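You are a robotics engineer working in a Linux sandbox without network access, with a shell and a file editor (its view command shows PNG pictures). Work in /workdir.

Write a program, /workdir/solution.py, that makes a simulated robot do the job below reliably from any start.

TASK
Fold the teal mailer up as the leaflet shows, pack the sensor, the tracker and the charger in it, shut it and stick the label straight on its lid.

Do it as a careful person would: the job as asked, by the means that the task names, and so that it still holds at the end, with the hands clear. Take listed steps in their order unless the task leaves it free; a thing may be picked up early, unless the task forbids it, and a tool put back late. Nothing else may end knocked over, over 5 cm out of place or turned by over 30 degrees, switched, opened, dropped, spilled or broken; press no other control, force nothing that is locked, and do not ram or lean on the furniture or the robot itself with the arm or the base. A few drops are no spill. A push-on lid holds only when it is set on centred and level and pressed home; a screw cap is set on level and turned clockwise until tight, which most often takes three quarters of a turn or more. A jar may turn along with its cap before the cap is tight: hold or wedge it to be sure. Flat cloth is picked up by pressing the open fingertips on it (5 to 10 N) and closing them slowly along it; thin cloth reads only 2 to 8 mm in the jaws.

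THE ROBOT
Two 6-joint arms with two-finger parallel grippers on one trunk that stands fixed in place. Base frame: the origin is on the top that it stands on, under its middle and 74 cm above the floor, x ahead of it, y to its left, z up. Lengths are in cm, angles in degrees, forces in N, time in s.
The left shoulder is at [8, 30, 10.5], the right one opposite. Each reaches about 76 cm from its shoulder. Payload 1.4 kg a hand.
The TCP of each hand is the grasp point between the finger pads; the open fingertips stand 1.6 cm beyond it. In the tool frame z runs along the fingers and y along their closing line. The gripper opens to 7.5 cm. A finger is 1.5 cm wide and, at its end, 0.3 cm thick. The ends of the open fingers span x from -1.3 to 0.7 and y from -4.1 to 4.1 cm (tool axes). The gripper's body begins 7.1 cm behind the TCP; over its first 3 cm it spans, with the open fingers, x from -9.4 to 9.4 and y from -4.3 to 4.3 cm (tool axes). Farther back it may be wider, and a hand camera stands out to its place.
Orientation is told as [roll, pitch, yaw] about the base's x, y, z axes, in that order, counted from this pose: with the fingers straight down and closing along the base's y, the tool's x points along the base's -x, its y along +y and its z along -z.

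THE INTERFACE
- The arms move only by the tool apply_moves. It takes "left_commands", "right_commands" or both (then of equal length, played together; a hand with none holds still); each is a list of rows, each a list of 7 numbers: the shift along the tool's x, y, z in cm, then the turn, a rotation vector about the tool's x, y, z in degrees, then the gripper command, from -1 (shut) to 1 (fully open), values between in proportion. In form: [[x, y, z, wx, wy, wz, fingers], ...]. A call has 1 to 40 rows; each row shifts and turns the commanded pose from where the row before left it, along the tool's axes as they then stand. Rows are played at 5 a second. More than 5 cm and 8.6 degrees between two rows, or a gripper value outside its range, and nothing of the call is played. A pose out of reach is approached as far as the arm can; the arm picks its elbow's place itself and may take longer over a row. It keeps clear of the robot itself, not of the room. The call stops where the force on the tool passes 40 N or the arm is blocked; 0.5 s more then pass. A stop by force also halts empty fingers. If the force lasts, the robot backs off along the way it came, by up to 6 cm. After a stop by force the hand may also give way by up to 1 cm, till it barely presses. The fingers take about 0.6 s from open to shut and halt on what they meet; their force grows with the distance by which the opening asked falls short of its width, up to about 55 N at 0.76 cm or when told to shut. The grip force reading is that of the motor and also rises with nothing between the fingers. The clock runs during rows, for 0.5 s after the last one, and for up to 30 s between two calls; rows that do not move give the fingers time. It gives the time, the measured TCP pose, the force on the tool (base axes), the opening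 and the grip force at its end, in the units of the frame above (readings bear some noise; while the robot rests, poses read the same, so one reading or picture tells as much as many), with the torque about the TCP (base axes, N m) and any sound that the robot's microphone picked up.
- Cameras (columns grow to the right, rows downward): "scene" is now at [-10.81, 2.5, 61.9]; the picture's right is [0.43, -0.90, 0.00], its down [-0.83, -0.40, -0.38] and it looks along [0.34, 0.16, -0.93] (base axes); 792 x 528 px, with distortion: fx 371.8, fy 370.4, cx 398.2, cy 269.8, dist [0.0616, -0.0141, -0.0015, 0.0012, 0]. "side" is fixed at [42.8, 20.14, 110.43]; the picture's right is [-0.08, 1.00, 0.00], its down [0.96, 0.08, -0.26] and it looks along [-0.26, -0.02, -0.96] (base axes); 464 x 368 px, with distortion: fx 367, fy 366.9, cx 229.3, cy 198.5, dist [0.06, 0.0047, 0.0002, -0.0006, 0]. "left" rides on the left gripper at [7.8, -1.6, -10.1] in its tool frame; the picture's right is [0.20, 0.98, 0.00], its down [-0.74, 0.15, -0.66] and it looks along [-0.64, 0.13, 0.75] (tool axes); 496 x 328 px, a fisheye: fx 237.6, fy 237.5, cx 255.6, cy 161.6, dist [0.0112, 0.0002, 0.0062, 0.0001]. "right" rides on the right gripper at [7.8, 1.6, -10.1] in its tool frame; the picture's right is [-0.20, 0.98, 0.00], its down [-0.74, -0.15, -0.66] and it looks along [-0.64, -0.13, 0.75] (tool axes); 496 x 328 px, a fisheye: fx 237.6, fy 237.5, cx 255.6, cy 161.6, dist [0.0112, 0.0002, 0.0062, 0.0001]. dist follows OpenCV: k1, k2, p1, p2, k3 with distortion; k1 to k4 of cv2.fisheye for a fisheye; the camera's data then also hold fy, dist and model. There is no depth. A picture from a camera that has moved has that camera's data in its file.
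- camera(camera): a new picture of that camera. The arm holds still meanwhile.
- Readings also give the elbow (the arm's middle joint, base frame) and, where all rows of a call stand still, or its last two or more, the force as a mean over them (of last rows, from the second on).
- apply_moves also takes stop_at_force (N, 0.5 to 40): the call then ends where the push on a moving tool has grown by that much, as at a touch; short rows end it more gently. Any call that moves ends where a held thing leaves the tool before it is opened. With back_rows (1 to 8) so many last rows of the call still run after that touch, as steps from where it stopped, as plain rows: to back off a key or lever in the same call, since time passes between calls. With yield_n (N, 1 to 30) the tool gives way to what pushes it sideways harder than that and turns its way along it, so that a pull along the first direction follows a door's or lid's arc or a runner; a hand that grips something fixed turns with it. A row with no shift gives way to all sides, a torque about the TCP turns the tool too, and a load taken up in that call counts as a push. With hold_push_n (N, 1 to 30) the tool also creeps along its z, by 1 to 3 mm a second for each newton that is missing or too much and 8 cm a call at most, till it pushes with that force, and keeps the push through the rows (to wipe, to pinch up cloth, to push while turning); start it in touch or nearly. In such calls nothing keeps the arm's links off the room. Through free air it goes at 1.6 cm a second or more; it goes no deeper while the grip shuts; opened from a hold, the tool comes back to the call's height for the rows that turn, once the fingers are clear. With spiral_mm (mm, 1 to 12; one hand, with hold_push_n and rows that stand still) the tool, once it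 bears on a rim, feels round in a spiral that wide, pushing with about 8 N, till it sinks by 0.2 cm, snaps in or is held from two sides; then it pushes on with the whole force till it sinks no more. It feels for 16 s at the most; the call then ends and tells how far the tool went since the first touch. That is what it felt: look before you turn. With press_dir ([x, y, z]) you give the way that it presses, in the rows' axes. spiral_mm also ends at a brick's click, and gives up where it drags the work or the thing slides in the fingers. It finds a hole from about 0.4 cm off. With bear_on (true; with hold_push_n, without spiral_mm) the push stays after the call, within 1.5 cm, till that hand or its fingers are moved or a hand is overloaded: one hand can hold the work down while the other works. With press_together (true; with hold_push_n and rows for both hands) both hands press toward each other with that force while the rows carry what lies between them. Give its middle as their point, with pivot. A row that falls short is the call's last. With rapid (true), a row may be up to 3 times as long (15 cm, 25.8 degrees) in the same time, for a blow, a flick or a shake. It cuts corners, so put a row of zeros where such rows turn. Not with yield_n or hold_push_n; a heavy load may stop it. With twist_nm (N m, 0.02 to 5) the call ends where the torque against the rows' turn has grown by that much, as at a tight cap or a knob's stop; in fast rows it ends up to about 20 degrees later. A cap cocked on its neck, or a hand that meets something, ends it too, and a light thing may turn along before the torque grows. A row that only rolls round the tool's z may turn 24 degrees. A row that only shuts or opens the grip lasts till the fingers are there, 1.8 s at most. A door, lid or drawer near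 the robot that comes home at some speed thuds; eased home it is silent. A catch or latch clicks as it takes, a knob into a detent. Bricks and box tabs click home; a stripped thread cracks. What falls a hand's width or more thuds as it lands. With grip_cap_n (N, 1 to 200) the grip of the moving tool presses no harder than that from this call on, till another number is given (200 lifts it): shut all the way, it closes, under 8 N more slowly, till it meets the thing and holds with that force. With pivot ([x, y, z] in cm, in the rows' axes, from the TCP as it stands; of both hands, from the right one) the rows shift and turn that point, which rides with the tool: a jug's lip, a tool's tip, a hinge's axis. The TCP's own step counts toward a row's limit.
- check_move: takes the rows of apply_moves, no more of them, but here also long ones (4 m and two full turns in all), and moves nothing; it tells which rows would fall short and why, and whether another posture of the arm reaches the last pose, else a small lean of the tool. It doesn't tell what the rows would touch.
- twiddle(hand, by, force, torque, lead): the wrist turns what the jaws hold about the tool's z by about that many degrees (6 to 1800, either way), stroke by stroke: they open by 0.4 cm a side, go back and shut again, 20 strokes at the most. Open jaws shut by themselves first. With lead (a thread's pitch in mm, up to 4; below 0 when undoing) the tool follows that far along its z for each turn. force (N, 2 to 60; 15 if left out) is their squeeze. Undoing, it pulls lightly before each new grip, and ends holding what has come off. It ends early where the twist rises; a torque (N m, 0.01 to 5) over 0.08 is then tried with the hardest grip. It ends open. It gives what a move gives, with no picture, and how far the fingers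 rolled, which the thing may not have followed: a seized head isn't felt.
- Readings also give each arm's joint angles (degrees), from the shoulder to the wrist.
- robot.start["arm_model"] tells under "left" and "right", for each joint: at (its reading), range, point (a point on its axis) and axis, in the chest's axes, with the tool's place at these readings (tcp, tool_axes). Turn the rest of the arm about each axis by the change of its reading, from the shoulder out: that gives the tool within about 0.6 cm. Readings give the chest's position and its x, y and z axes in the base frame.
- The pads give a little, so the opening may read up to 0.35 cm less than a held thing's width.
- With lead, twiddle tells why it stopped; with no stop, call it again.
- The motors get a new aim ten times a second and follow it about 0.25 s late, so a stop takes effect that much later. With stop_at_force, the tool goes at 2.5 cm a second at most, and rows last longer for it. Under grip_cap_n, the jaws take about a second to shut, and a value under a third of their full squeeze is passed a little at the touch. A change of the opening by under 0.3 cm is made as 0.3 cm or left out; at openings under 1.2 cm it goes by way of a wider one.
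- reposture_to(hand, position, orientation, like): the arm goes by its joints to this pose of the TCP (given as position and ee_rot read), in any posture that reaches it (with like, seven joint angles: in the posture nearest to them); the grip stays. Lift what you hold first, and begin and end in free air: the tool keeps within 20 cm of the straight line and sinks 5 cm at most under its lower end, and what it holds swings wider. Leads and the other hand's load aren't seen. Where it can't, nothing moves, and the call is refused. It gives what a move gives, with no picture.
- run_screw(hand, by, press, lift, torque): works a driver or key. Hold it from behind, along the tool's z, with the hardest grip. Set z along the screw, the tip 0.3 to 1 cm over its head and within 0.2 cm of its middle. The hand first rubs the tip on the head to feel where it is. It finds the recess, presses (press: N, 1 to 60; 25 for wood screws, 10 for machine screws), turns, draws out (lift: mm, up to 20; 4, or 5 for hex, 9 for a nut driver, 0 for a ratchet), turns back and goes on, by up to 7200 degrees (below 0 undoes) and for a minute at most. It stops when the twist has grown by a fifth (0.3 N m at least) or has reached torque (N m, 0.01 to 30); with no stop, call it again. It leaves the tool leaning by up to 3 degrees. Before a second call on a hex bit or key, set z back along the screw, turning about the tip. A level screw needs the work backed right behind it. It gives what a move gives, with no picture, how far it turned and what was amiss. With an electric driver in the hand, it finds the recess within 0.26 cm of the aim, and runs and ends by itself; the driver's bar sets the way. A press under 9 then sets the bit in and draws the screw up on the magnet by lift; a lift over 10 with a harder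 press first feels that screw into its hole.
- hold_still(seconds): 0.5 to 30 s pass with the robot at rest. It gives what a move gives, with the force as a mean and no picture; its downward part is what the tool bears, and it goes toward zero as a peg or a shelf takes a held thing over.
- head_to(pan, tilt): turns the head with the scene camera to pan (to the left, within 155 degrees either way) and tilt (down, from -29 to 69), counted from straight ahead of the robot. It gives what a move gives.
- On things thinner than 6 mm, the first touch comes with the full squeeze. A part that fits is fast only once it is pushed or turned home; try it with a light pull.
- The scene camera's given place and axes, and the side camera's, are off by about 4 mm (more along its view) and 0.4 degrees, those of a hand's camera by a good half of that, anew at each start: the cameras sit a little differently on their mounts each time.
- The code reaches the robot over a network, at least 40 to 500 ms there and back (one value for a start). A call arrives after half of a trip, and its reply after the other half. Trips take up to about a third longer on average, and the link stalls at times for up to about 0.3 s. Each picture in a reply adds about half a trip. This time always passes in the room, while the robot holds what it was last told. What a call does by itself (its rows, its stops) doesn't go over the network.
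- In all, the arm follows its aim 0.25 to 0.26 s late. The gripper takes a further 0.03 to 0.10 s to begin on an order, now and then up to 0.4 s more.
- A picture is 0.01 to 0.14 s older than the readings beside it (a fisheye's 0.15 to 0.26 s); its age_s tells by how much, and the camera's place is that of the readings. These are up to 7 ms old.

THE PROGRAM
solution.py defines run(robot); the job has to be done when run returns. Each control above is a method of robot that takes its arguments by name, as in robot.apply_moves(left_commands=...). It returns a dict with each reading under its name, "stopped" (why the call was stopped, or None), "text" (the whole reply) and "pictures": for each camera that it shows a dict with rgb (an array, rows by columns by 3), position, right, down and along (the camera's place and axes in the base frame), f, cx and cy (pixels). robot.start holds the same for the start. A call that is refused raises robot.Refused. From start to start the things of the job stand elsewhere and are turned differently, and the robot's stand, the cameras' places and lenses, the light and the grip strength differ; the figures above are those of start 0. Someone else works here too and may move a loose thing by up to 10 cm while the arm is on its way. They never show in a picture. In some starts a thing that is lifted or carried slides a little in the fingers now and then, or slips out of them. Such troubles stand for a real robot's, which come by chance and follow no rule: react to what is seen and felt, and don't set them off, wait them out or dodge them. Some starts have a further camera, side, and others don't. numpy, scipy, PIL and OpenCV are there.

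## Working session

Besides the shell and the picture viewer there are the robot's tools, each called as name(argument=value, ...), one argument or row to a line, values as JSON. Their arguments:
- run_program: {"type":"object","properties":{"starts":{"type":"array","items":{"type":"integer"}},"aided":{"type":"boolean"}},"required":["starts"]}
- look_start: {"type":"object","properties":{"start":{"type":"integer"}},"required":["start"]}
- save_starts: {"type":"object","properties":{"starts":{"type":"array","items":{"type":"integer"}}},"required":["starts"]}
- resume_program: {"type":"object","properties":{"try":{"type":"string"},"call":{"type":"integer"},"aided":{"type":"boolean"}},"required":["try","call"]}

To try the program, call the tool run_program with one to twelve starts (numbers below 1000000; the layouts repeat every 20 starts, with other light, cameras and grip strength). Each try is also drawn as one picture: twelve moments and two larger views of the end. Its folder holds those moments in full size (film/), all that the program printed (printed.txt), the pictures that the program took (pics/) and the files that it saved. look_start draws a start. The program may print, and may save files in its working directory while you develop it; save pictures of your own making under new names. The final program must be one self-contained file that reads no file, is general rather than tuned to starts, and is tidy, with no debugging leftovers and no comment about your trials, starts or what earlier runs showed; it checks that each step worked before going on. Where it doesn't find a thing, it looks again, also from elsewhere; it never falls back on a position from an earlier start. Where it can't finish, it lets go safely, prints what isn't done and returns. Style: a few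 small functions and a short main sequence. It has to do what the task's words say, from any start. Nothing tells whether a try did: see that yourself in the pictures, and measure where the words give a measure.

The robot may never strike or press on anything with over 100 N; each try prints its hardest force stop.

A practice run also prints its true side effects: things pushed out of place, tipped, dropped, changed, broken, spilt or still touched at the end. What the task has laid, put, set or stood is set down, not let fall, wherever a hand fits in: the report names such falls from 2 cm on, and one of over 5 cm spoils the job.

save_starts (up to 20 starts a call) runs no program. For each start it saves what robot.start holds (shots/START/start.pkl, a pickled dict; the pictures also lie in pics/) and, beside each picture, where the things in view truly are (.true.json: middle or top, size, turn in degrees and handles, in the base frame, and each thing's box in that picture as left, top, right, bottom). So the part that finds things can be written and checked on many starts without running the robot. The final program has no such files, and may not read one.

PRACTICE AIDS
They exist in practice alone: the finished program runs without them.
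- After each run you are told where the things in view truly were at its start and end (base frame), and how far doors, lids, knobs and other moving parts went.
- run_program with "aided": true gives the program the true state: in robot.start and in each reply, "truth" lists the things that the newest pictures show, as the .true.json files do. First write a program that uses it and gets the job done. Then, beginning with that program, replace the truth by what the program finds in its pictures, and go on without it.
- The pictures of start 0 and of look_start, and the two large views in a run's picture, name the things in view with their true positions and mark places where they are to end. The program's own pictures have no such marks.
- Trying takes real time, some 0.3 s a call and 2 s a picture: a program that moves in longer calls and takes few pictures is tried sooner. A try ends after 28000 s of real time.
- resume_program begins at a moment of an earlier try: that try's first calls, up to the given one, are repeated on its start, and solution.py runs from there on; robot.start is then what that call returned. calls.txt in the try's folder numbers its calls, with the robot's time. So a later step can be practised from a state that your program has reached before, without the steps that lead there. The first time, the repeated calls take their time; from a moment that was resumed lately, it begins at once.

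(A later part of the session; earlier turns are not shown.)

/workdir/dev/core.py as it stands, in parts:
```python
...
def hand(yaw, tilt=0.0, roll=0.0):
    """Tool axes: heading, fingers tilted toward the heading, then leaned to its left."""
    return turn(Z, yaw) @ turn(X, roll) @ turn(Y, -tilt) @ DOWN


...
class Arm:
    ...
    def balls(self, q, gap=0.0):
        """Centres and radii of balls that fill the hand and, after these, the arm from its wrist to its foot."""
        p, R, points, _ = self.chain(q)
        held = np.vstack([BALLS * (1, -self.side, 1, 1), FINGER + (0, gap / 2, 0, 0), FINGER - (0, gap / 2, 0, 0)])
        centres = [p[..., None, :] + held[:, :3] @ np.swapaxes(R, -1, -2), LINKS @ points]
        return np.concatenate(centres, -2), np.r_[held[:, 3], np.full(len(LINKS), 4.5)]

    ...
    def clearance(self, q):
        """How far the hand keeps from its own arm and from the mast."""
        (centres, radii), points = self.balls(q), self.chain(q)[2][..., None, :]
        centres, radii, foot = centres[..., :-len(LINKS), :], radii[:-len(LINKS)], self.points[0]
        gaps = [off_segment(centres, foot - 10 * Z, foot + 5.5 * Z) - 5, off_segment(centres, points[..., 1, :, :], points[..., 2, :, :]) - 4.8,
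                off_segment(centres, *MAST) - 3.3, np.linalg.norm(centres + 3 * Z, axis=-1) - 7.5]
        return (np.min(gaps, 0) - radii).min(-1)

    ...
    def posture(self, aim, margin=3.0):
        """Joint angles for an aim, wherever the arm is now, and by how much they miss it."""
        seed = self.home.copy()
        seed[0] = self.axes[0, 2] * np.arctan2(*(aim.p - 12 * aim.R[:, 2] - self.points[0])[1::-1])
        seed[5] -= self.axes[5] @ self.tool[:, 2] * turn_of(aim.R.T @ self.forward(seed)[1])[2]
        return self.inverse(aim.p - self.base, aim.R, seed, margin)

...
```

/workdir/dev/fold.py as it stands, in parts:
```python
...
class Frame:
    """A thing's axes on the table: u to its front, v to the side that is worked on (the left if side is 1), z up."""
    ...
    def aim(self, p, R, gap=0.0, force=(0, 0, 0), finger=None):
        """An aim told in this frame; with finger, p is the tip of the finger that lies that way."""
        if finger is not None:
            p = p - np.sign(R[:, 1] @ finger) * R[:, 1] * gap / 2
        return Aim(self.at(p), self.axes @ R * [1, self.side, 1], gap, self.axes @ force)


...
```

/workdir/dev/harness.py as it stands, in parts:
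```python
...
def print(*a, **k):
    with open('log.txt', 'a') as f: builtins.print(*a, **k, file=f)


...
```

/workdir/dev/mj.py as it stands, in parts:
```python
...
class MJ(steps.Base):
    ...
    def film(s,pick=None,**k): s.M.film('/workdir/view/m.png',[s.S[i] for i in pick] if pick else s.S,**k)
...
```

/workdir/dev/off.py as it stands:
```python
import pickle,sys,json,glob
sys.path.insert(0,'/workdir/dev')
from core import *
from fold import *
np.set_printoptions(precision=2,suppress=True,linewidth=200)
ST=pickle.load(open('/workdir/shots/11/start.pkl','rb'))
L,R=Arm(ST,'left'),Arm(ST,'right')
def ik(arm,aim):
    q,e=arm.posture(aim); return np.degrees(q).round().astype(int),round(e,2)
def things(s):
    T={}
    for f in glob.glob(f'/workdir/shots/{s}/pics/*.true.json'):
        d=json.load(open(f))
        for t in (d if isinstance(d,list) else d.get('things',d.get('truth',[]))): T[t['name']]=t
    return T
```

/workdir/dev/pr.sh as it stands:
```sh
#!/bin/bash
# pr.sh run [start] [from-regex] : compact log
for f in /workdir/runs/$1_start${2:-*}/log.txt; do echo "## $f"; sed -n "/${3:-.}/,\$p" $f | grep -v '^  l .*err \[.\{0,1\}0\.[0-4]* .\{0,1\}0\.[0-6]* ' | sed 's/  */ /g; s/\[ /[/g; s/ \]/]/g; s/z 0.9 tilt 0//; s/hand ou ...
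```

View /tmp/m.png

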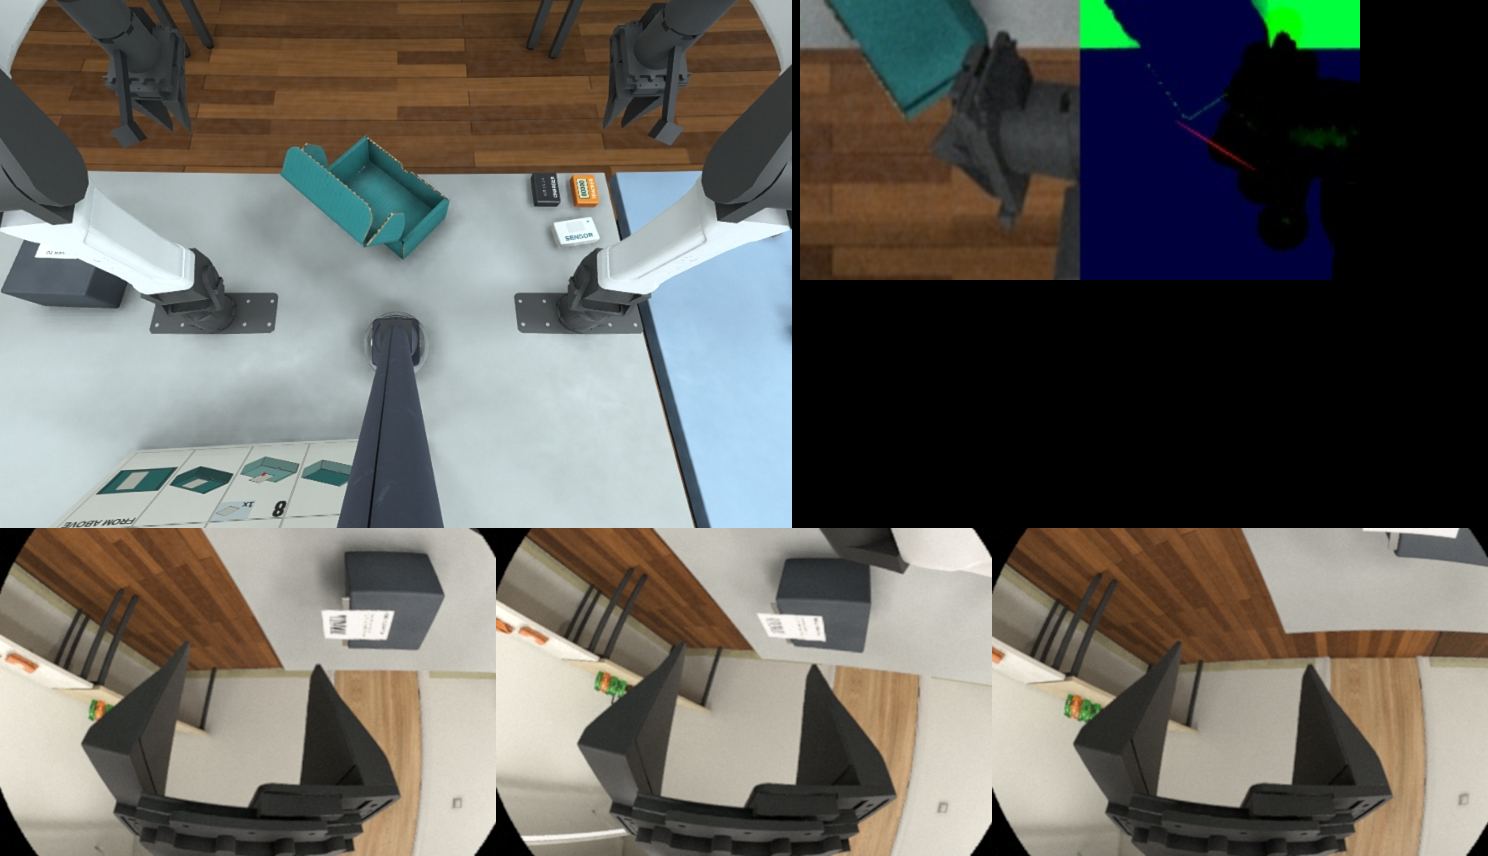

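```bash
cd /workdir; dev/pr.sh 045 16 | sed -n '1,/== 2.2/p'; for s in 19 9 11 14 4 7 2; do head -3 runs/045_start$s/log.txt | tail -2 | cut -c1-220; done
```

```text
## /workdir/runs/045_start16/log.txt
[24.47 16.59 -5.62 0.07 -0.14 -0.34 0.21 -0.04 0.33] [-0.42 -0.04 0.03 -1.79 -2.26 1.19] [-0.24 -0.14 -0.01 -0.19 -0.62 -1.58] 0.9541062801932367
== 1.0 survey call 18 t 31.2 cpu 6
 F 19 sensor scene [26.4 -14.3 126.4] err [-0.4 0.1 0.4]  
 F 22 sensor right [26.6 -14.5 126.8] err [-0.2 -0.1 0.8]  
 26 48.6 sensor r aim [26.6 -14.5 0.5] err [0.2 0.1 0.] [0. -0. -0.] F [0. 0. 2.] w 0.0
Starting this step again: the sensor is not in the fingers.
 AGAIN 2 the sensor lies in the way
 F 31 sensor scene [28.1 -22. 127.2] err [-0.4 -0.1 -0.8]  
 F 34 sensor right [28.3 -22.2 128.2] err [-0.2 -0.3 0.2]  
 37 75.9 sensor r aim [28.3 -22.2 0.5] err [-0.1 -0. 0.1] [0. -0. -0.] F [-1. 2. 5.] w 4.39
 45 96.9 down r aim [20.9 -32. 0.5] err [-0.7 0.1 0.1] [0. 1. -1.] F [-1. -0. 8.] w 4.39
 F 49 sensor scene [19.9 -31.9 97.8] err [-0.5 0. -1.2]  
== 1.1 the sensor lies in the way call 50 t 109.9 cpu 14
 F 51 tracker scene [16.4 -15.7 86.8] err [-0.3 -0. -0.2]  
 F 54 tracker right [16.5 -15.8 88.8] err [-0.2 -0.1 1.8]  
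 59 126.8 tracker r aim [16.5 -15.8 0.5] err [0.1 0.4 0.3] [1. -0. -0.] F [-0. -2. 4.] w 3.9
 66 140.7 down r aim [29.4 -35. 0.5] err [-0.1 0. 0.2] [0. -0. -0.] F [1. -0. 7.] w 3.9
 F 70 tracker scene [28.8 -34.9 -0.6] err [-0.3 -0. 0.4]  
== 1.2 the tracker lies in the way call 71 t 150.0 cpu 19
 F 72 charger scene [6.7 -9.5 127.5] err [-0.3 0.1 -0.5]  
 F 74 charger right [6.7 -9.7 128.7] err [-0.3 -0.1 0.7]  
 79 169.4 r aim [21.6 -11.9 1.8] err [1.8 1.1 -0.1] [2. -4. 0.] F [-5. -2. 1.] w 0.0
 F 83 charger scene [22.9 -11.3 128.] err [-0.4 0. 0.]  
 AGAIN 2 the charger lies in the way
 F 84 charger scene [22.9 -11.3 127.8] err [-0.4 0. -0.2]  
 F 87 charger right [23.3 -11.5 126.4] err [-0. -0.2 -1.6]  
 92 197.4 charger r aim [23.3 -11.5 0.5] err [0.3 0.1 0.3] [1. -1. -0.] F [-3. 0. 5.] w 4.31
 98 210.0 down r aim [29.4 -28. 0.5] err [-0.5 -0. 0.2] [-1. 1. 0.] F [-0. -1. 10.] w 4.31
 F 102 charger scene [28.9 -27.8 -0.2] err [-0.4 0.2 -1.2]  
== 1.3 the charger lies in the way call 103 t 220.1 cpu 29
 106 230.0 r aim [26.4 9.9 0.3] err [0.8 0.3 0.1] [0. -0. -1.] F [0. 8. 6.] w 4.52
 114 249.3 r aim [10.2 3. -1.3] is [12.2 3.4 -2.] rot 3 F [10. -4. -1.] w 0.0
 115 251.2 r aim [8.3 3. 3.9] is [10.6 3.4 3.3] rot 3 F [12. -3. -3.] w 0.0
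 arc 39/5.4 81/4.7 95/4.1 107/4.5 125/4.5 136/4.5 142/4.5 148/4.5 151/4.5
 125 273.5 r aim [0.9 3.9 2.6] is [1.6 2.9 2.5] rot 3 F [8. -5. 8.] w 0.0
 L 129 283.4 [0.9] [26.8 14.3 -5.4] err [-0.2 0. -0.4] front 92/91 fe+ -29/-26 fe- -26/-26?
== 2.1 the front wall does not stand call 130 t 285.7 cpu 32
grip left 0 [0. 0.17 -0.98] 6 6
 pinch 0.2
 141 311.2 l aim [28.1 -7.6 3.] err [0.3 0. 0.] [-0. -0. 1.] F [-1. 1. 4.] w 0.2
 L 144 317.5 [1.3] [29.2 -1.7 -99.5] err [-0.3 -0. -0.5] front 90/89 fe+ -23/-26 fe- -25/-26
 arc 25/5.6 32/5.1 47/4.9 74/4.7 96/4.7 111/4.8 137/4.9 146/4.9 153/4.9 159/5.0 167/5.1
 160 359.7 l aim [0.4 2.2 3.8] is [-0.5 0.7 1.7] rot 7 F [-9. -4. 15.] w 0.0
 L 164 371.5 [1.3] [29.1 -2.1 -100.8] err [-0.4 0. 0.2] front 83/82 fe+ -24/-26 fe- -25/-26 back 90/90 lid -46/-46 be+ -35/-44 be- -45/-44
== 2.2 the back wall does not stand call 165 t 374.0 cpu 36
[ 21.31  17.47 -26.83   0.08  -0.13  -0.02   0.12   0.06   0.02] [-0.08 -0.25 -0.02  1.21  0.22 -3.3 ] [-0.14 -0.31  0.04  2.86  0.42 -1.6 ] 0.9453665283540802
== 1.0 survey call 18 t 31.9 cpu 6
[20.54 16.65 22.67  0.19  0.07 -0.1  -0.02  0.16  0.09] [-0.14 -0.19  0.03  2.59 -0.4   0.7 ] [-0.12 -0.22  0.02  1.95  1.85 -4.96] 0.830518697225573
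== 1.0 survey call 18 t 27.6 cpu 5
[26.05  8.82  1.42 -0.16  0.04 -0.03 -0.14 -0.15  0.31] [-0.39  0.06 -0.13 -5.15  0.09 -2.59] [-0.05 -0.25 -0.02  0.98  1.96  4.06] 0.8643966547192353
== 1.0 survey call 18 t 24.6 cpu 6
[23.51 12.83 10.91  0.22  0.22 -0.58 -0.1   0.13  0.05] [-0.    0.04 -0.06 -0.17  1.36 -1.74] [-0.39 -0.08  0.01  1.81 -2.06  1.39] 0.8371356147021546
== 1.0 survey call 18 t 24.4 cpu 6
[22.92 17.12 -7.34 -0.12 -0.17 -0.11  0.15 -0.12  0.17] [ 0.   -0.1  -0.   -1.48  2.4   1.97] [ 0.24 -0.24  0.07  2.75  2.58  1.1 ] 0.9381510416666666
== 1.0 survey call 18 t 29.8 cpu 6
[17.16 16.82 -3.8  -0.05  0.3   0.27 -0.41  0.06  0.07] [-0.24  0.03 -0.06 -3.24 -2.32 -3.91] [ 0.12 -0.1  -0.05 -3.1   2.5  -2.42] 0.8909218859957776
== 1.0 survey call 18 t 30.3 cpu 6
[ 20.12  12.41 -20.77   0.15   0.24   0.09  -0.4    0.25   0.29] [-0.29 -0.14 -0.03  2.64  0.6   3.71] [-0.03 -0.33  0.03  1.4   2.77  0.47] 0.9437751004016064
== 1.0 survey call 18 t 31.0 cpu 6
```

```bash
cd /workdir; for s in 19 16 9 11 14 4 7 2; do echo "# $s"; dev/pr.sh 045 $s | sed -n '/== 2.2/,/== 3.2/p' | grep -v 'stops so far' | grep -E '^ (L|pinch)|Start' | cut -c1-175; done
```

```text
# 19
 pinch 0.24
 L 168 385.3 [2.0] [31.7 -0.6 -0.7] err [-0.2 -0.4 0.3] front 89/88? fe+ -18/-16 fe- -20/-16 back 99/85? lid -64/-45? be+ -35/-35? be- -42/-41?
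 pinch 0.2
 pinch 0.2
 L 190 473.3 [2.5, 2.7, 2.7, 2.4] [31.8 -0.5 -0.8] err [-0.3 -0.3 0.2] front 89/89? fe+ 97/94? fe- -20/-16 back 97/86? lid -60/-45? be+ 90/93? be- -41/-41
 pinch 0.17
 pinch 0.17
 L 213 566.5 [2.2] [32.1 -0.6 -0.5] err [-0.1 -0.3 0.5] front 91/89? fe+ 97/94? fe- 98/94 back 99/87? lid -61/-45? be+ 92/93? be- 90/93
# 16
 pinch 0.23
 L 179 403.1 [1.7] [31.5 0.2 -0.5] err [-0.4 0. -0.5] front 89/88? fe+ -27/-26 fe- -29/-26 back 97/85? lid -62/-46? be+ -34/-35? be- -41/-41?
 pinch 0.2
 pinch 0.2
 L 201 491.1 [2.0] [31.8 0.4 -0.9] err [-0.3 -0. 0.1] front 92/91? fe+ 99/95 fe- -28/-26 back 100/88? lid -64/-47? be+ 92/93? be- -43/-41?
 pinch 0.0
Starting this step again: the card is not between the fingers.
 L 212 525.1 [2.8, 3.2, 2.2] [33.2 1.7 -0.6] err [-0.2 -0. -0.6] front 93/91? fe+ 99/94 fe- -28/-26? back 101/88? lid -64/-48? be+ 93/93 be- -44/-44?
 pinch 0.25
 L 226 553.6 [3.3, 3.6, 3.2, 2.4] [31.4 -0.1 -0.2] err [-0.4 -0.1 -0.2] front 89/89? fe+ 98/94? fe- -29/-26 back 98/87? lid -63/-48? be+ 96/93? be- -41/-44
 pinch 0.0
Starting this step again: the card is not between the fingers.
 L 236 588.6 [2.9, 35.8, 1.3] [33.1 1.4 0.6] err [-0.3 -0. -0.4] front 90/89? fe+ 98/94 fe- -28/-26? back 93/86? lid -53/-48? be+ 98/93 be- -41/-44?
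 pinch 0.26
 L 250 616.2 [2.0] [31.6 -0.1 -0.6] err [-0.3 -0. -0.6] front 91/90? fe+ 99/94? fe- -29/-26 back 97/87? lid -61/-48? be+ 97/93? be- -42/-43
 pinch 0.0
Starting this step again: the card is not between the fingers.
 L 260 649.0 [3.3, 2.9, 1.6] [33.2 1.1 -0.6] err [-0.2 -0.1 -0.6] front 92/90? fe+ 97/94 fe- -28/-26? back 95/87? lid -55/-48? be+ 96/93 be- -45/-44?
# 9
 pinch 0.23
 L 178 387.9 [2.4] [31.3 0.4 -0.2] err [-0.3 0.2 -0.2] front 91/92? fe+ -30/-28 fe- -31/-28 back 102/85? lid -69/-46? be+ -32/-34 be- -39/-40?
 pinch 0.2
 pinch 0.2
 L 200 472.7 [3.3, 2.6, 3.0, 2.1] [31.4 0.8 0.] err [-0.3 0.1 0.] front 92/92? fe+ 99/94 fe- -31/-28 back 95/83? lid -62/-46? be+ 92/93 be- -39/-40?
 pinch 0.0
Starting this step again: the card is not between the fingers.
 L 211 509.3 [3.1, 3.4, 1.6] [33. 2. 1.9] err [-0.2 0.1 -0.1] front 92/92? fe+ 99/94 fe- -31/-28? back 95/83? lid -57/-46? be+ 94/92 be- -43/-43?
 pinch 0.2
 pinch 0.2
 L 233 595.8 [2.8, 1.1] [33.1 1.7 1.8] err [-0.2 0.2 -0.2] front 92/92? fe+ 98/94 fe- 96/94? back 87/82? lid -53/-47? be+ 94/92 be- 90/91?
# 11
 pinch 0.22
 L 231 473.0 [2.3] [31.7 0.1 -0.6] err [0.1 -0.2 -0.6] front 90/89? fe+ -27/-25 fe- -28/-25 back 98/85? lid -63/-46? be+ -36/-35 be- -42/-40?
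 pinch 0.2
 pinch 0.2
 L 253 553.2 [2.4] [31.8 0.2 -0.9] err [0. -0.3 0.1] front 92/91? fe+ 100/94? fe- -29/-24 back 97/86? lid -61/-46? be+ 91/93 be- -44/-40?
 pinch 0.22
 pinch 0.2
 L 276 634.8 [2.2] [31.9 0. -1.] err [-0. -0.3 0.] front 92/91? fe+ 99/94 fe- 97/94? back 96/85? lid -60/-46? be+ 93/93 be- 89/94?
# 14
 pinch 0.23
 L 163 320.0 [2.5, 1.1] [31.4 0.2 -0.4] err [-0.1 -0.2 -0.4] front 92/91? fe+ -27/-25 fe- -28/-25 back 89/84? lid -53/-46? be+ -36/-35? be- -44/-42?
 pinch 0.2
 pinch 0.2
 L 185 400.8 [2.2] [32.2 0.3 -2.7] err [-0.1 -0.1 0.3] front 91/91? fe+ 100/96? fe- -27/-25 back 99/86? lid -63/-46? be+ 91/92 be- -44/-41?
 pinch 0.2
 pinch 0.2
 L 208 482.6 [2.0] [32.4 0.2 -2.3] err [-0.1 -0.2 -0.3] front 92/91? fe+ 99/96 fe- 96/94? back 99/87? lid -62/-47? be+ 92/92 be- 90/93?
# 4
 pinch 0.22
 L 183 407.1 [1.4] [31.4 0.2 -0.4] err [-0. -0. -0.4] front 91/89? fe+ -22/-20 fe- -22/-20 back 92/86? lid -54/-45? be+ -37/-38 be- -44/-41?
 pinch 0.22
 pinch 0.19
 L 205 492.8 [2.4] [30.5 0.3 2.9] err [-0.1 -0. -0.1] front 90/90? fe+ 94/90 fe- -23/-20 back 95/81? lid -62/-46? be+ 90/90? be- -42/-41?
 pinch 0.22
 pinch 0.19
 L 228 579.6 [2.0] [30.7 0.1 2.9] err [-0. -0. -0.1] front 90/90? fe+ 96/89 fe- 98/94? back 94/85? lid -57/-46? be+ 91/90 be- 93/93?
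# 7
 pinch 0.21
 L 167 375.7 [2.4] [31.3 0.6 -0.6] err [-0.1 0.2 -0.6] front 92/91? fe+ -44/-42 fe- -44/-42? back 103/88? lid -67/-47? be+ -36/-35 be- -41/-41?
 pinch 0.21
 pinch 0.21
 L 189 461.1 [2.4] [31.8 1. -1.7] err [-0.1 0.2 -0.7] front 91/90? fe+ 99/95 fe- -45/-42? back 103/87? lid -67/-47? be+ 90/93 be- -43/-41?
 pinch 0.21
 pinch 0.21
 L 212 549.1 [2.4] [31.7 0.6 -2.3] err [-0.1 0.1 -0.3] front 92/92? fe+ 99/95 fe- 96/92? back 92/82? lid -62/-47? be+ 93/93 be- 89/89?
# 2
 pinch 0.19
 L 179 393.8 [41.0, 0.9] [32.2 -1.2 -0.6] err [0.3 -0.1 0.4] front 89/87? fe+ -14/-13 fe- -13/-12 back 84/83? lid -40/-39? be+ -33/-30? be- -32/-36?
 pinch 0.19
 pinch 0.19
 L 201 482.0 [1.2] [33. -1.1 -2.9] err [0.3 -0. 0.1] front 88/87? fe+ 99/96? fe- -14/-12 back 87/83? lid -49/-42? be+ 90/90? be- -36/-36
 pinch 0.19
 pinch 0.19
 L 224 570.5 [1.7] [33.4 -1.2 -1.6] err [0.2 -0. 0.4] front 88/87? fe+ 100/96? fe- 97/95 back 88/84? lid -51/-42? be+ 91/90? be- 90/93
```

```bash
cd /workdir; for s in 11 19 9 14 4 7 2; do echo "# $s"; dev/pr.sh 045 $s | sed -n '/== 1.3/,/== 2.2/p' | grep -v '! .* stops so far' | grep -v -E '^ pinch|^grip' | cut -c1-165; done
```

```text
# 11
== 1.3 the charger lies in the way call 98 t 177.4 cpu 31
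 101 186.8 r aim [23.7 18.5 0.3] err [1.5 0.5 0.5] [0. -2. -0.] F [-3. -12. 3.] w 4.52
 ? IK right 1.8 [70. 58. 23. 82. 90. 0.]
 ! 102 188.3 right (row 4: the arm can't take that pose from this posture; short by 1.5 cm and 0.0 degr
 ? IK right 2.3 [70. 59. 21. 83. 90. 0.]
 ? IK left 1.3 [1. 45. 69. 81. 44. -82.]
Starting this step again: the arm was held up (stopped in row 2 (right hand): the force on the tool passed its limit at 40 N (the readings are from after the stop); 
 ? IK left 2.5 [-3. 34. 68. 81. 45. -76.]
   (+1 more)
 ? IK left 1.2 [-8. 5. 94. 71. 89. -8.]
 AGAIN 2 the front wall does not stand
 ? IK left 1.3 [0. 45. 69. 81. 44. -83.]
 ? IK left 0.9 [1. 52. 69. 81. 44. -86.]
   (+1 more)
 117 222.8 l aim [10.2 3. -1.3] is [11.8 2.9 -1.] rot 4 F [10. 1. -1.] w 0.0
 118 224.4 l aim [8.3 3. 3.9] is [8.1 2.8 4.6] rot 2 F [6. 1. -1.] w 0.0
   (+3 more)
 ? IK left 0.7 [5. 29. 92. 81. 52. -80.]
 ? IK left 1.0 [7. 29. 92. 81. 54. -78.]
 ? IK left 0.7 [7. 29. 93. 81. 54. -79.]
   (+1 more)
 arc 71/4.7 83/4.1 100/4.2 111/4.0 125/4.0 134/4.2 154/4.8
 126 242.0 l aim [3.1 2.9 3.5] is [1.1 3.6 2.6] rot 4 F [0. -0. 2.] w 0.0
 ? IK left 0.8 [1. 33. 87. 81. 44. -86.]
 ? IK left 2.2 [1. 22. 87. 81. 44. -78.]
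 ? IK left 1.0 [-8. 5. 94. 71. 89. -8.]
 L 130 251.7 [5.9, 2.1] [28. 16.4 1.6] err [0.2 -0.3 -0.4] front 79/-0 fe+ 48/0 fe- -0/0?
 AGAIN 3 the front wall does not stand
 ? IK left 1.4 [-0. 45. 70. 81. 44. -83.]
 ? IK left 1.0 [-0. 51. 70. 81. 44. -87.]
   (+1 more)
 135 262.9 l aim [10.2 3. -1.3] is [11.8 2.9 -1.] rot 4 F [9. 2. -1.] w 0.0
 ? IK left 0.4 [-0. 34. 86. 81. 44. -86.]
 136 264.5 l aim [8.3 3. 3.9] is [8.1 2.8 4.6] rot 2 F [6. 1. 1.] w 0.0
 ? IK left 0.4 [-0. 32. 88. 81. 44. -86.]
   (+3 more)
 ? IK left 0.9 [4. 28. 93. 81. 52. -81.]
 ? IK left 1.2 [6. 28. 93. 81. 54. -79.]
 ? IK left 0.9 [6. 29. 93. 81. 54. -79.]
   (+1 more)
 arc 69/4.6 83/4.3 99/4.0 112/4.1 126/4.1 134/4.2 155/4.9
 144 282.1 l aim [3.1 2.9 3.6] is [1.1 3.6 2.5] rot 4 F [-0. -0. 2.] w 0.0
 ? IK left 0.9 [-0. 32. 87. 81. 44. -86.]
 ? IK left 2.4 [-0. 21. 88. 81. 44. -79.]
 ? IK left 1.1 [-8. 5. 94. 71. 89. -8.]
 L 148 292.1 [6.2, 2.2] [27.9 17. 1.3] err [0.1 -0.4 -0.7] front 78/-0 fe+ 49/0 fe- -1/0?
 AGAIN 4 the front wall does not stand
 ? IK left 1.5 [-1. 45. 70. 81. 45. -84.]
 ? IK left 1.2 [-1. 51. 70. 81. 45. -88.]
   (+1 more)
 153 303.1 l aim [10.2 3. -1.3] is [11.8 3. -0.9] rot 4 F [10. 2. -1.] w 0.0
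 ? IK left 0.6 [-1. 34. 86. 81. 45. -87.]
 154 304.7 l aim [8.3 3. 3.9] is [8.1 2.8 4.6] rot 3 F [6. 1. 0.] w 0.0
 ? IK left 0.6 [-1. 32. 88. 81. 45. -87.]
 ? IK left 0.5 [-1. 30. 90. 81. 45. -88.]
   (+1 more)
 ? IK left 0.5 [1. 28. 93. 81. 48. -86.]
 ? IK left 1.0 [3. 28. 93. 81. 53. -82.]
 ? IK left 1.3 [5. 28. 93. 81. 55. -80.]
 ? IK left 1.0 [5. 28. 94. 81. 55. -80.]
   (+1 more)
 arc 71/4.5 81/4.2 99/4.1 112/4.1 127/4.2 134/4.3 154/4.8
 162 322.2 l aim [3.2 2.9 3.6] is [1.2 3.5 2.6] rot 5 F [-0. 1. 1.] w 0.0
 ? IK left 1.1 [-1. 32. 88. 81. 45. -87.]
 ? IK left 2.6 [-1. 21. 88. 81. 44. -80.]
 ? IK left 1.2 [-8. 5. 94. 71. 89. -8.]
 L 166 331.5 [6.5, 2.2] [27.9 17.7 1.3] err [0.2 -0.3 0.3] front 79/-1 fe+ 50/0 fe- -1/-0?
 AGAIN 5 the front wall does not stand
 ? IK left 1.7 [-2. 44. 71. 81. 45. -85.]
 ? IK left 1.3 [-2. 50. 71. 81. 45. -89.]
   (+1 more)
 171 342.9 l aim [10.2 3. -1.3] is [11.8 3. -1.1] rot 5 F [10. 1. -1.] w 0.0
 ? IK left 0.8 [-2. 33. 87. 81. 45. -88.]
 172 344.5 l aim [8.3 3. 3.9] is [10.7 3. 3.9] rot 9 F [10. 1. -2.] w 0.0
 ? IK left 0.8 [-2. 31. 89. 81. 45. -88.]
 ? IK left 0.5 [-2. 27. 96. 81. 45. -90.]
   (+2 more)
 ? IK left 0.4 [2. 27. 98. 81. 53. -85.]
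 ? IK left 0.8 [4. 28. 97. 81. 55. -83.]
 ? IK left 0.5 [4. 29. 97. 81. 56. -84.]
   (+2 more)
 arc 41/6.0 59/5.8 95/4.8 125/4.8 137/4.8 139/4.7 144/4.8 149/4.8
 181 363.3 l aim [2. 3.4 1.9] is [1.2 3. 2.6] rot 2 F [4. -2. 10.] w 0.0
 ? IK left 1.2 [-2. 32. 89. 81. 45. -88.]
 ? IK left 2.8 [-2. 20. 89. 81. 45. -80.]
 ? IK left 1.3 [-8. 5. 94. 71. 89. -8.]
 L 185 372.9 [1.1] [27.8 18.4 1.3] err [0.2 -0.3 0.3] front 93/90 fe+ -27/-25 fe- -25/-25
== 2.1 the front wall does not stand call 186 t 374.6 cpu 43
   (+3 more)
   (+2 more)
 194 393.1 l aim [28.5 -7.6 3.] err [0. 0. 0.6] [0. -0. -1.] F [5. -6. 10.] w 0.22
   (+1 more)
 L 197 398.8 [1.5] [29.8 -1.8 -100.3] err [0.1 -0.3 -0.3] front 90/88 fe+ -20/-25 fe- -25/-25
   (+14 more)
 arc 27/5.5 33/5.2 47/4.9 76/4.8 98/4.7 110/4.8 136/5.0 144/4.9 151/4.9 156/5.0 166/5.1
 213 435.9 l aim [0. 1.6 3.5] is [-0.6 0.9 1.8] rot 4 F [-8. -1. 17.] w 0.0
   (+2 more)
 L 217 446.9 [1.8] [29.8 -2.1 -101.4] err [0.1 -0.2 -0.4] front 79/77 fe+ -15/-25 fe- -24/-25 back 90/90 lid -45/-46 be+ -35/-76? be- -45/-44
== 2.2 the back wall does not stand call 218 t 448.7 cpu 48
# 19
== 1.3 the charger lies in the way call 92 t 200.6 cpu 26
 95 211.9 r aim [32.3 12.3 0.3] err [1.6 -0.8 0.2] [-1. -0. -1.] F [-7. -8. 1.] w 4.52
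 103 230.6 r aim [10.2 3. -1.3] is [12. 3.3 -1.4] rot 2 F [5. -5. -1.] w 0.0
 104 232.5 r aim [8.3 3. 3.9] is [11. 3. 3.6] rot 4 F [7. -1. -5.] w 0.0
 arc 39/6.0 81/5.3 103/4.8 111/4.6 125/4.0 136/4.1 142/4.3 147/4.3 151/4.3
 114 255.1 r aim [0.6 4.1 2.2] is [1.7 3. 2.6] rot 3 F [10. -6. 10.] w 0.0
 L 118 265.2 [1.2] [29.1 13.8 -27.5] err [-0.1 -0.3 0.5] front 90/88 fe+ -21/-16 fe- -17/-16?
== 2.1 the front wall does not stand call 119 t 267.7 cpu 29
 129 290.9 l aim [28.4 -7.6 3.] err [0.1 0. 0.2] [-0. -0. 0.] F [0. -0. 3.] w 0.2
 L 132 297.4 [0.9] [29.5 -2.1 -99.8] err [-0.1 -0.3 0.2] front 91/88 fe+ -11/-16 fe- -16/-16
 arc 28/5.7 33/5.0 45/4.6 74/4.5 96/4.5 110/4.4 135/4.6 146/4.5 154/4.6 158/4.7 166/4.8 170/4.9
 149 341.6 l aim [1.4 2.7 4.9] is [-0.6 0.6 1.5] rot 10 F [-12. -5. 16.] w 0.0
 L 153 353.5 [1.2] [29.3 -2.8 -101.1] err [-0.2 -0.3 -0.1] front 79/77 fe+ -14/-16 fe- -17/-16 back 89/90 lid -44/-45 be+ -35/-44? be- -45/-44
== 2.2 the back wall does not stand call 154 t 356.0 cpu 33
# 9
== 1.3 the charger lies in the way call 100 t 201.9 cpu 29
 103 212.4 r aim [32.4 16.4 0.3] err [-0. 0.4 0.] [1. 0. -0.] F [-8. -10. 2.] w 4.52
 ? IK right 1.3 [60. 59. 22. 81. 88. -9.]
 AGAIN 2 the blank would not slide to the table's edge
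 109 228.7 r aim [28. 13.4 0.3] err [-0.3 -0.2 -0.] [-0. 1. -0.] F [-6. -7. 4.] w 4.52
 117 247.1 l aim [10.2 3. -1.3] is [12. 3.1 -1.6] rot 4 F [9. 3. -1.] w 0.0
 118 248.9 l aim [8.3 3. 3.9] is [9.6 3.1 3.6] rot 3 F [9. 2. -0.] w 0.0
 arc 53/4.5 80/4.2 100/4.1 106/4.3 128/4.6 135/4.6 142/4.6 149/4.7
 127 269.1 l aim [2.3 3.3 2.9] is [1.4 3. 2.4] rot 2 F [6. -2. 8.] w 0.0
 L 131 278.8 [0.9] [28.3 17.2 21.] err [-0.1 0.1 -0.] front 92/92 fe+ -28/-29 fe- -29/-29
== 2.1 the front wall does not stand call 132 t 280.9 cpu 33
 142 302.6 r aim [25.3 -7. 3.] err [0.1 -0. 0.] [0. 0. -0.] F [-1. 1. 3.] w 0.2
 L 145 309.6 [1.9] [29. -2. -99.9] err [-0.3 0.1 0.1] front 88/87 fe+ -26/-29 fe- -29/-28
 arc 26/5.3 33/5.1 49/4.8 74/4.7 96/4.8 111/4.8 136/5.0 147/5.0 155/5.0 160/5.1 165/5.2 169/5.3
 162 350.4 l aim [-0.1 3.6 3.6] is [-0.5 0.5 1.5] rot 8 F [-6. -6. 16.] w 0.0
 L 166 361.8 [2.0] [29. -2.3 -101.2] err [-0.3 0.1 -0.2] front 83/82 fe+ -27/-28 fe- -30/-28 back 90/90 lid -45/-46 be+ -35/-76? be- -45/-43
== 2.2 the back wall does not stand call 167 t 363.9 cpu 37
# 14
== 1.3 the charger lies in the way call 90 t 157.9 cpu 26
 l 92 162.9 [0.9] [23.5 12.8 10.9] err [-0. -0.2 -0.1]
 93 167.2 r aim [28.4 15.8 0.3] err [1.7 0.8 0.3] [1. -2. -0.] F [-7. -11. -0.] w 4.52
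 ? IK right 1.1 [65. 57. 25. 82. 89. -5.]
 ! 94 168.8 right (row 4: the arm can't take that pose from this posture; short by 0.9 cm and 0.0 degr
 ? IK right 2.1 [65. 59. 21. 84. 89. -5.]
 102 184.9 l aim [10.2 3. -1.3] is [12. 3.4 -1.6] rot 2 F [7. 3. -1.] w 0.0
 103 186.5 l aim [8.3 3. 3.9] is [11.1 3.3 3.2] rot 4 F [9. 1. -3.] w 0.0
 arc 37/6.0 65/5.3 111/4.1 113/4.6 129/4.6 136/4.5 143/4.5 150/4.6
 112 205.8 l aim [1.2 3.1 2.8] is [1.5 3. 2.5] rot 2 F [6. -2. 9.] w 0.0
 L 116 215.3 [1.2] [27.3 16.3 11.9] err [-0. -0.2 -0.1] front 93/90 fe+ -25/-25 fe- -26/-25
== 2.1 the front wall does not stand call 117 t 216.9 cpu 29
 l 119 222.1 [1.0] [27.3 16.3 11.9] err [0. -0.2 -0.1]
 128 237.5 r aim [28.3 -7.6 3.] err [-0.1 -0.1 0.2] [-0. 0. 0.] F [-0. 1. 2.] w 0.2
 L 131 243.4 [2.9, 3.0, 2.9, 2.9] [30. -2.3 -100.4] err [-0.3 -0.2 -0.4] front 87/85 fe+ -21/-25 fe- -26/-25
 arc 21/6.0 31/5.2 45/4.8 75/4.7 96/4.7 112/4.7 133/4.7 145/4.7 152/4.7 157/4.8 162/4.9 168/5.0
 148 282.8 l aim [1.4 -0.6 4.5] is [-0.6 1. 1.6] rot 7 F [-11. -2. 15.] w 0.0
 L 152 293.8 [3.3, 4.2, 3.2, 3.2] [29.9 -2.7 -101.8] err [-0.3 -0.1 0.2] front 83/82 fe+ -22/-25 fe- -27/-25 back 90/90 lid -47/-46 be+ -35/-76? be- -45/-44
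== 2.2 the back wall does not stand call 153 t 298.5 cpu 38
# 4
== 1.3 the charger lies in the way call 100 t 208.8 cpu 29
 l 102 214.1 [0.7] [22.8 17.1 -7.2] err [0. -0.1 -0.2]
 103 219.1 r aim [28.6 10.3 0.3] err [1.2 0.4 0.2] [0. 0. -1.] F [0. 8. 7.] w 4.54
 l 106 225.2 [1.2] [27.3 14.7 -7.4] err [-0. -0.1 -0.4]
 l 108 232.8 [0.9] [27.3 14.7 -7.5] err [0. -0.1 -0.5]
 111 238.4 r aim [10.2 3. -1.3] is [12.4 3.4 -1.8] rot 2 F [10. -3. -2.] w 0.0
 112 240.3 r aim [8.3 3. 3.9] is [11. 3.3 3.4] rot 3 F [11. -4. -2.] w 0.0
 arc 38/5.8 81/5.1 98/4.4 108/4.6 125/4.3 133/4.2 139/4.3 144/4.4 149/4.3
 122 261.8 r aim [0.5 4.5 2.4] is [1.9 2.8 2.7] rot 5 F [8. -7. 8.] w 0.0
 L 126 271.6 [1.0] [27.3 14.7 -7.5] err [0. -0. 0.5] front 91/89 fe+ -24/-20 fe- -19/-20?
== 2.1 the front wall does not stand call 127 t 273.8 cpu 32
 138 298.0 l aim [28.4 -7.6 3.] err [0.7 -0.1 0.3] [-1. -0. 1.] F [2. -2. 3.] w 0.22
 L 141 304.2 [1.2] [29.6 -1.9 -99.5] err [0. -0.2 -0.5] front 91/89 fe+ -17/-20 fe- -19/-20
Starting this step again: the arm was held up (stopped in row 10 (right hand): the force on the tool passed its limit at 40 N (the readings are from after the stop);
   (+2 more)
 L 148 323.9 [1.3] [29.5 -2.2 -99.6] err [-0. -0.1 0.4] front 82/79 fe+ -12/-20 fe- -20/-20
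 AGAIN 2 the back wall does not stand
 l 150 329.4 [0.8] [29.5 -2.3 -99.6] err [0. -0.2 0.4]
   (+14 more)
 arc 30/5.2 32/4.9 52/4.7 75/4.7 95/4.7 112/4.7 135/5.0 147/5.0 154/5.0 158/5.1 163/5.2 170/5.3
 165 366.1 l aim [-0.5 3.6 3.6] is [-0.3 0.6 1.5] rot 7 F [-9. -4. 16.] w 0.0
   (+2 more)
 L 169 377.8 [1.7] [29.5 -2.5 -100.7] err [-0. -0.1 0.3] front 81/79 fe+ -12/-20 fe- -20/-20 back 91/90 lid -45/-46 be+ -35/-44 be- -45/-44
== 2.2 the back wall does not stand call 170 t 380.2 cpu 38
# 7
== 1.3 the charger lies in the way call 88 t 184.2 cpu 29
 l 90 189.2 [17.4, 17.4, 17.4, 17.4] [17.1 16.8 -3.8] err [0. 0.2 -0.8]
 91 196.2 r aim [31.4 11.6 0.3] err [1.2 0.1 0.2] [1. -0. -1.] F [-7. -6. 2.] w 4.51
 l 94 202.3 [1.1] [24.9 14.8 -4.] err [-0. 0.2 0.]
 AGAIN 2 the blank would not slide to the table's edge
 l 96 208.2 [0.7] [24.9 14.8 -4.] err [0. 0.2 -0.]
 97 212.2 r aim [26.9 12.3 0.3] err [0.9 0.2 0.3] [0. -0. -1.] F [-4. -2. 4.] w 4.55
 l 100 218.3 [1.0] [26.8 14.1 -4.1] err [-0. 0.3 -0.1]
 l 102 225.2 [0.8] [26.8 14.1 -4.] err [-0. 0.3 -0.]
 105 230.9 r aim [10.2 3. -1.3] is [12.4 3.2 -2.2] rot 3 F [11. -3. -2.] w 0.0
 106 232.7 r aim [8.3 3. 3.9] is [10.8 3.3 3.1] rot 4 F [11. -1. -3.] w 0.0
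 arc 39/5.4 81/4.7 96/4.3 106/4.9 130/4.7 134/4.7 142/4.6 147/4.6 151/4.5
 116 254.5 r aim [1.6 4. 2.2] is [1.3 3. 2.1] rot 2 F [5. 1. 11.] w 0.0
 L 120 264.4 [0.9] [26.8 14. -4.1] err [0. 0.2 -0.1] front 97/95 fe+ -45/-42 fe- -42/-42?
== 2.1 the front wall does not stand call 121 t 266.6 cpu 34
 l 123 272.2 [0.9] [26.8 14. -4.] err [0. 0.2 -0.]
 131 288.3 r aim [28.2 -7.6 3.] err [-0.2 0. 0.2] [0. 0. -0.] F [-1. 2. 2.] w 0.21
 L 134 294.8 [1.3] [28.6 -1.7 -100.3] err [-0.2 0.2 -0.3] front 90/89 fe+ -40/-42 fe- -41/-42
 arc 22/6.1 31/5.2 46/4.8 74/4.7 96/4.7 111/4.8 135/4.9 145/4.8 152/4.8 156/4.9 166/5.0 167/5.0
 151 336.9 l aim [1.3 0.8 4.1] is [-0.6 0.8 1.7] rot 6 F [-12. -4. 16.] w 0.0
 L 155 348.8 [1.7] [28.5 -1.9 -101.] err [-0.2 0.3 -0.] front 84/84 fe+ -40/-42 fe- -41/-42 back 90/90 lid -46/-47 be+ -35/-77? be- -44/-44
== 2.2 the back wall does not stand call 156 t 351.1 cpu 38
# 2
== 1.3 the charger lies in the way call 101 t 209.2 cpu 31
 ! 104 220.1 right (row 20: the arm can't take that pose from this posture; short by 0.3 cm and 0.0 de
 105 221.4 r aim [32.9 16.8 0.3] err [0.9 0.3 -0.2] [1. -1. 0.] F [-3. 5. 16.] w 4.56
 ? IK right 1.5 [60. 60. 21. 80. 87. -10.]
 113 240.6 r aim [10.2 3. -1.3] is [15.1 4.8 -3.8] rot 8 F [11. -4. 4.] w 0.0
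 114 242.5 r aim [8.3 3. 3.9] is [11.8 4.5 -0.3] rot 7 F [11. -6. -3.] w 0.0
 arc -7/6.2 47/4.4 96/3.2 112/3.0 133/3.1 138/3.1 142/3.2 149/3.2
 123 263.8 r aim [-0.6 2.7 5.6] is [2.8 2.4 2.2] rot 6 F [11. -6. 12.] w 0.0
 L 127 273.9 [0.9] [29. 14.3 -20.5] err [0.2 -0.1 0.5] front 88/87 fe+ -16/-13 fe- -14/-13?
== 2.1 the front wall does not stand call 128 t 276.2 cpu 34
 139 300.3 l aim [28.8 -7.6 3.] err [0.7 0.1 0.] [0. -0. 1.] F [3. -2. 3.] w 0.19
 L 142 306.8 [0.7] [30.1 -1.6 -98.9] err [0.3 -0.1 0.1] front 89/87 fe+ -4/-13 fe- -10/-13?
 arc 25/5.7 31/5.6 60/5.5 81/5.5 99/5.5 115/5.5 135/5.7 147/5.6 155/5.6 157/5.5 159/5.4 162/5.3 169/5.1
 160 350.7 l aim [-2.4 0.7 0.2] is [-0.7 0.7 1.4] rot 6 F [2. -1. 18.] w 0.0
 L 164 362.7 [0.8] [30. -1.6 -98.2] err [0.2 -0.1 0.8] front 72/70 fe+ -14/-13 fe- -7/-12? back 90/90 lid -38/-39 be+ -35/-42 be- -41/-42
== 2.2 the back wall does not stand call 165 t 365.1 cpu 39
```

```bash
cd /workdir
cat > dev/u1.py <<'E'
from off import *
for yaw in (-30,-20,-10,0,1.5,10,20,30):
    side=1 if yaw>1 else -1
    arm=L if side>0 else R
    box=Frame(34-7+0.06*abs(yaw),14+0.15*max(yaw,0),yaw,side)
    out=[]
    for tilt in (35,45):
      for hd in (-70,-80,-90):
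        best=None
        for roll in range(10,60,3):
            ok=True
            for p in ((12.5,3,-1.4),(10.2,3,-1.4),(9.8,3,2)):
                a=box.aim(p,hand(hd,tilt,-roll),4,finger=X)
                q,e=arm.posture(a)
                if e>0.1 or arm.clearance(q)<0.7: ok=False
            if ok: best=roll
        if best:
            a=box.aim((10.2,3,-1.4),hand(hd,tilt,-best),4,finger=X)
            c,r=arm.balls(arm.posture(a)[0],4)
            out.append(f"t{tilt} h{hd}: {best} cam {c[0].round(0)}")
    print(yaw,arm.name,' | '.join(out))
E
cd dev; python3 u1.py
```

```text
-30 right t35 h-70: 58 cam [27. -5.  5.] | t35 h-80: 58 cam [30. -6.  5.] | t35 h-90: 58 cam [32. -7.  5.] | t45 h-70: 58 cam [25. -4.  4.] | t45 h-80: 58 cam [27. -6.  4.] | t45 h-90: 58 cam [30. -7.  4.]
-20 right t35 h-70: 58 cam [30. -5.  5.] | t35 h-80: 58 cam [32. -6.  5.] | t35 h-90: 58 cam [35. -6.  5.] | t45 h-70: 58 cam [28. -4.  4.] | t45 h-80: 58 cam [30. -6.  4.] | t45 h-90: 58 cam [33. -6.  4.]
-10 right t35 h-70: 58 cam [33. -4.  5.] | t35 h-80: 58 cam [35. -5.  5.] | t35 h-90: 46 cam [36. -5.  5.] | t45 h-70: 58 cam [31. -4.  4.] | t45 h-80: 58 cam [33. -5.  4.] | t45 h-90: 58 cam [35. -5.  4.]
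0 right t35 h-70: 58 cam [35. -3.  5.] | t35 h-80: 43 cam [36. -3.  5.] | t35 h-90: 28 cam [37. -3.  6.] | t45 h-70: 58 cam [33. -3.  4.] | t45 h-80: 58 cam [36. -4.  4.] | t45 h-90: 43 cam [37. -4.  4.]
1.5 left t35 h-70: 46 cam [34. 31.  5.] | t35 h-80: 37 cam [35. 31.  6.] | t35 h-90: 31 cam [37. 31.  6.] | t45 h-70: 52 cam [32. 31.  4.] | t45 h-80: 43 cam [34. 32.  4.] | t45 h-90: 34 cam [36. 32.  3.]
10 left t35 h-70: 52 cam [32. 33.  5.] | t35 h-80: 43 cam [34. 34.  5.] | t35 h-90: 34 cam [35. 34.  6.] | t45 h-70: 58 cam [31. 33.  4.] | t45 h-80: 46 cam [32. 34.  4.] | t45 h-90: 37 cam [34. 35.  4.]
20 left t35 h-70: 55 cam [30. 36.  5.] | t35 h-80: 46 cam [31. 36.  5.] | t35 h-90: 40 cam [33. 37.  5.] | t45 h-70: 58 cam [28. 35.  4.] | t45 h-80: 52 cam [30. 36.  4.] | t45 h-90: 43 cam [31. 37.  4.]
30 left t35 h-70: 58 cam [27. 37.  5.] | t35 h-80: 52 cam [29. 38.  5.] | t35 h-90: 43 cam [30. 39.  5.] | t45 h-70: 58 cam [25. 36.  4.] | t45 h-80: 58 cam [27. 38.  4.] | t45 h-90: 49 cam [29. 39.  4.]
```

```bash
cd /workdir/dev; cat > u2.py <<'E'
from off import *
print(np.degrees(L.limits).T, np.degrees(R.limits).T)
box=Frame(28,16.4,1.6)
for R_,gap in ((hand(-90,45,-25),0),(hand(-90,45,-25),4),(hand(-80,45,-35),4),(hand(-70,40,-40),4),(hand(-70,40,-40),0)):
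  for p in ((14.5,3,7),(12.5,3,-1.4),(10.2,3,-1.4),(9.8,3,2),(5.6,3,4.8),(2,3,2.5)):
    a=box.aim(p,R_,gap,finger=X); print(p,ik(L,a), round(float(L.clearance(L.posture(a)[0])),1))
  print()
E
python3 u2.py; python3 - <<'E'
import cv2
im=cv2.imread('/workdir/runs/045_start11/film.png'); print(im.shape)
E
```

```text
[[-148.  -88.    2.  -88.    2. -118.]
 [ 173.  118.  175.   88.  178.  118.]] [[-148.  -88.    2.  -88.    2. -118.]
 [ 173.  118.  175.   88.  178.  118.]]
(14.5, 3, 7) (array([  0,  37,  73,  85,  44, -82]), np.float64(1.62)) 16.7
(12.5, 3, -1.4) (array([  0,  44,  82,  77,  44, -88]), np.float64(0.0)) 17.0
(10.2, 3, -1.4) (array([  0,  40,  90,  73,  44, -87]), np.float64(0.0)) 17.3
(9.8, 3, 2) (array([  0,  36,  88,  79,  44, -87]), np.float64(0.0)) 16.9
(5.6, 3, 4.8) (array([  1,  25,  99,  80,  44, -87]), np.float64(0.0)) 14.8
(2, 3, 2.5) (array([  1,  20, 112,  71,  44, -87]), np.float64(0.0)) 13.2

(14.5, 3, 7) (array([  0,  32,  78,  85,  44, -82]), np.float64(1.49)) 16.6
(12.5, 3, -1.4) (array([  0,  40,  88,  76,  44, -87]), np.float64(0.0)) 17.1
(10.2, 3, -1.4) (array([  0,  35,  96,  72,  44, -87]), np.float64(0.0)) 17.4
(9.8, 3, 2) (array([  0,  31,  93,  78,  44, -87]), np.float64(0.0)) 16.4
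(5.6, 3, 4.8) (array([  1,  20, 103,  80,  44, -87]), np.float64(0.0)) 13.7
(2, 3, 2.5) (array([  1,  15, 116,  72,  44, -87]), np.float64(0.0)) 11.7

(14.5, 3, 7) (array([ -2,  35,  77,  85,  40, -70]), np.float64(1.55)) 16.3
(12.5, 3, -1.4) (array([ -1,  43,  85,  77,  40, -77]), np.float64(0.0)) 17.4
(10.2, 3, -1.4) (array([ -1,  38,  93,  74,  40, -77]), np.float64(0.0)) 17.3
(9.8, 3, 2) (array([ -1,  34,  92,  79,  40, -77]), np.float64(0.0)) 16.0
(5.6, 3, 4.8) (array([ -1,  23, 101,  80,  40, -77]), np.float64(0.0)) 13.6
(2, 3, 2.5) (array([ -1,  18, 114,  72,  40, -77]), np.float64(0.0)) 11.6

(14.5, 3, 7) (array([ -2,  36,  75,  85,  39, -61]), np.float64(1.1)) 14.8
(12.5, 3, -1.4) (array([ -1,  42,  86,  74,  39, -65]), np.float64(0.0)) 17.7
(10.2, 3, -1.4) (array([ -1,  38,  94,  70,  39, -65]), np.float64(0.0)) 16.9
(9.8, 3, 2) (array([ -1,  34,  92,  76,  39, -65]), np.float64(0.0)) 15.4
(5.6, 3, 4.8) (array([ -1,  23, 102,  77,  39, -65]), np.float64(0.0)) 12.2
(2, 3, 2.5) (array([ -1,  18, 115,  70,  39, -65]), np.float64(0.0)) 10.1

(14.5, 3, 7) (array([ -2,  40,  71,  85,  39, -61]), np.float64(1.18)) 15.4
(12.5, 3, -1.4) (array([ -2,  47,  81,  75,  40, -66]), np.float64(0.0)) 18.0
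(10.2, 3, -1.4) (array([ -2,  42,  90,  71,  40, -67]), np.float64(0.0)) 18.0
(9.8, 3, 2) (array([ -2,  38,  88,  77,  40, -67]), np.float64(0.0)) 16.4
(5.6, 3, 4.8) (array([ -2,  27,  99,  77,  40, -67]), np.float64(0.0)) 13.5
(2, 3, 2.5) (array([ -2,  22, 112,  69,  40, -67]), np.float64(0.0)) 11.7

(1000, 1280, 3)
```

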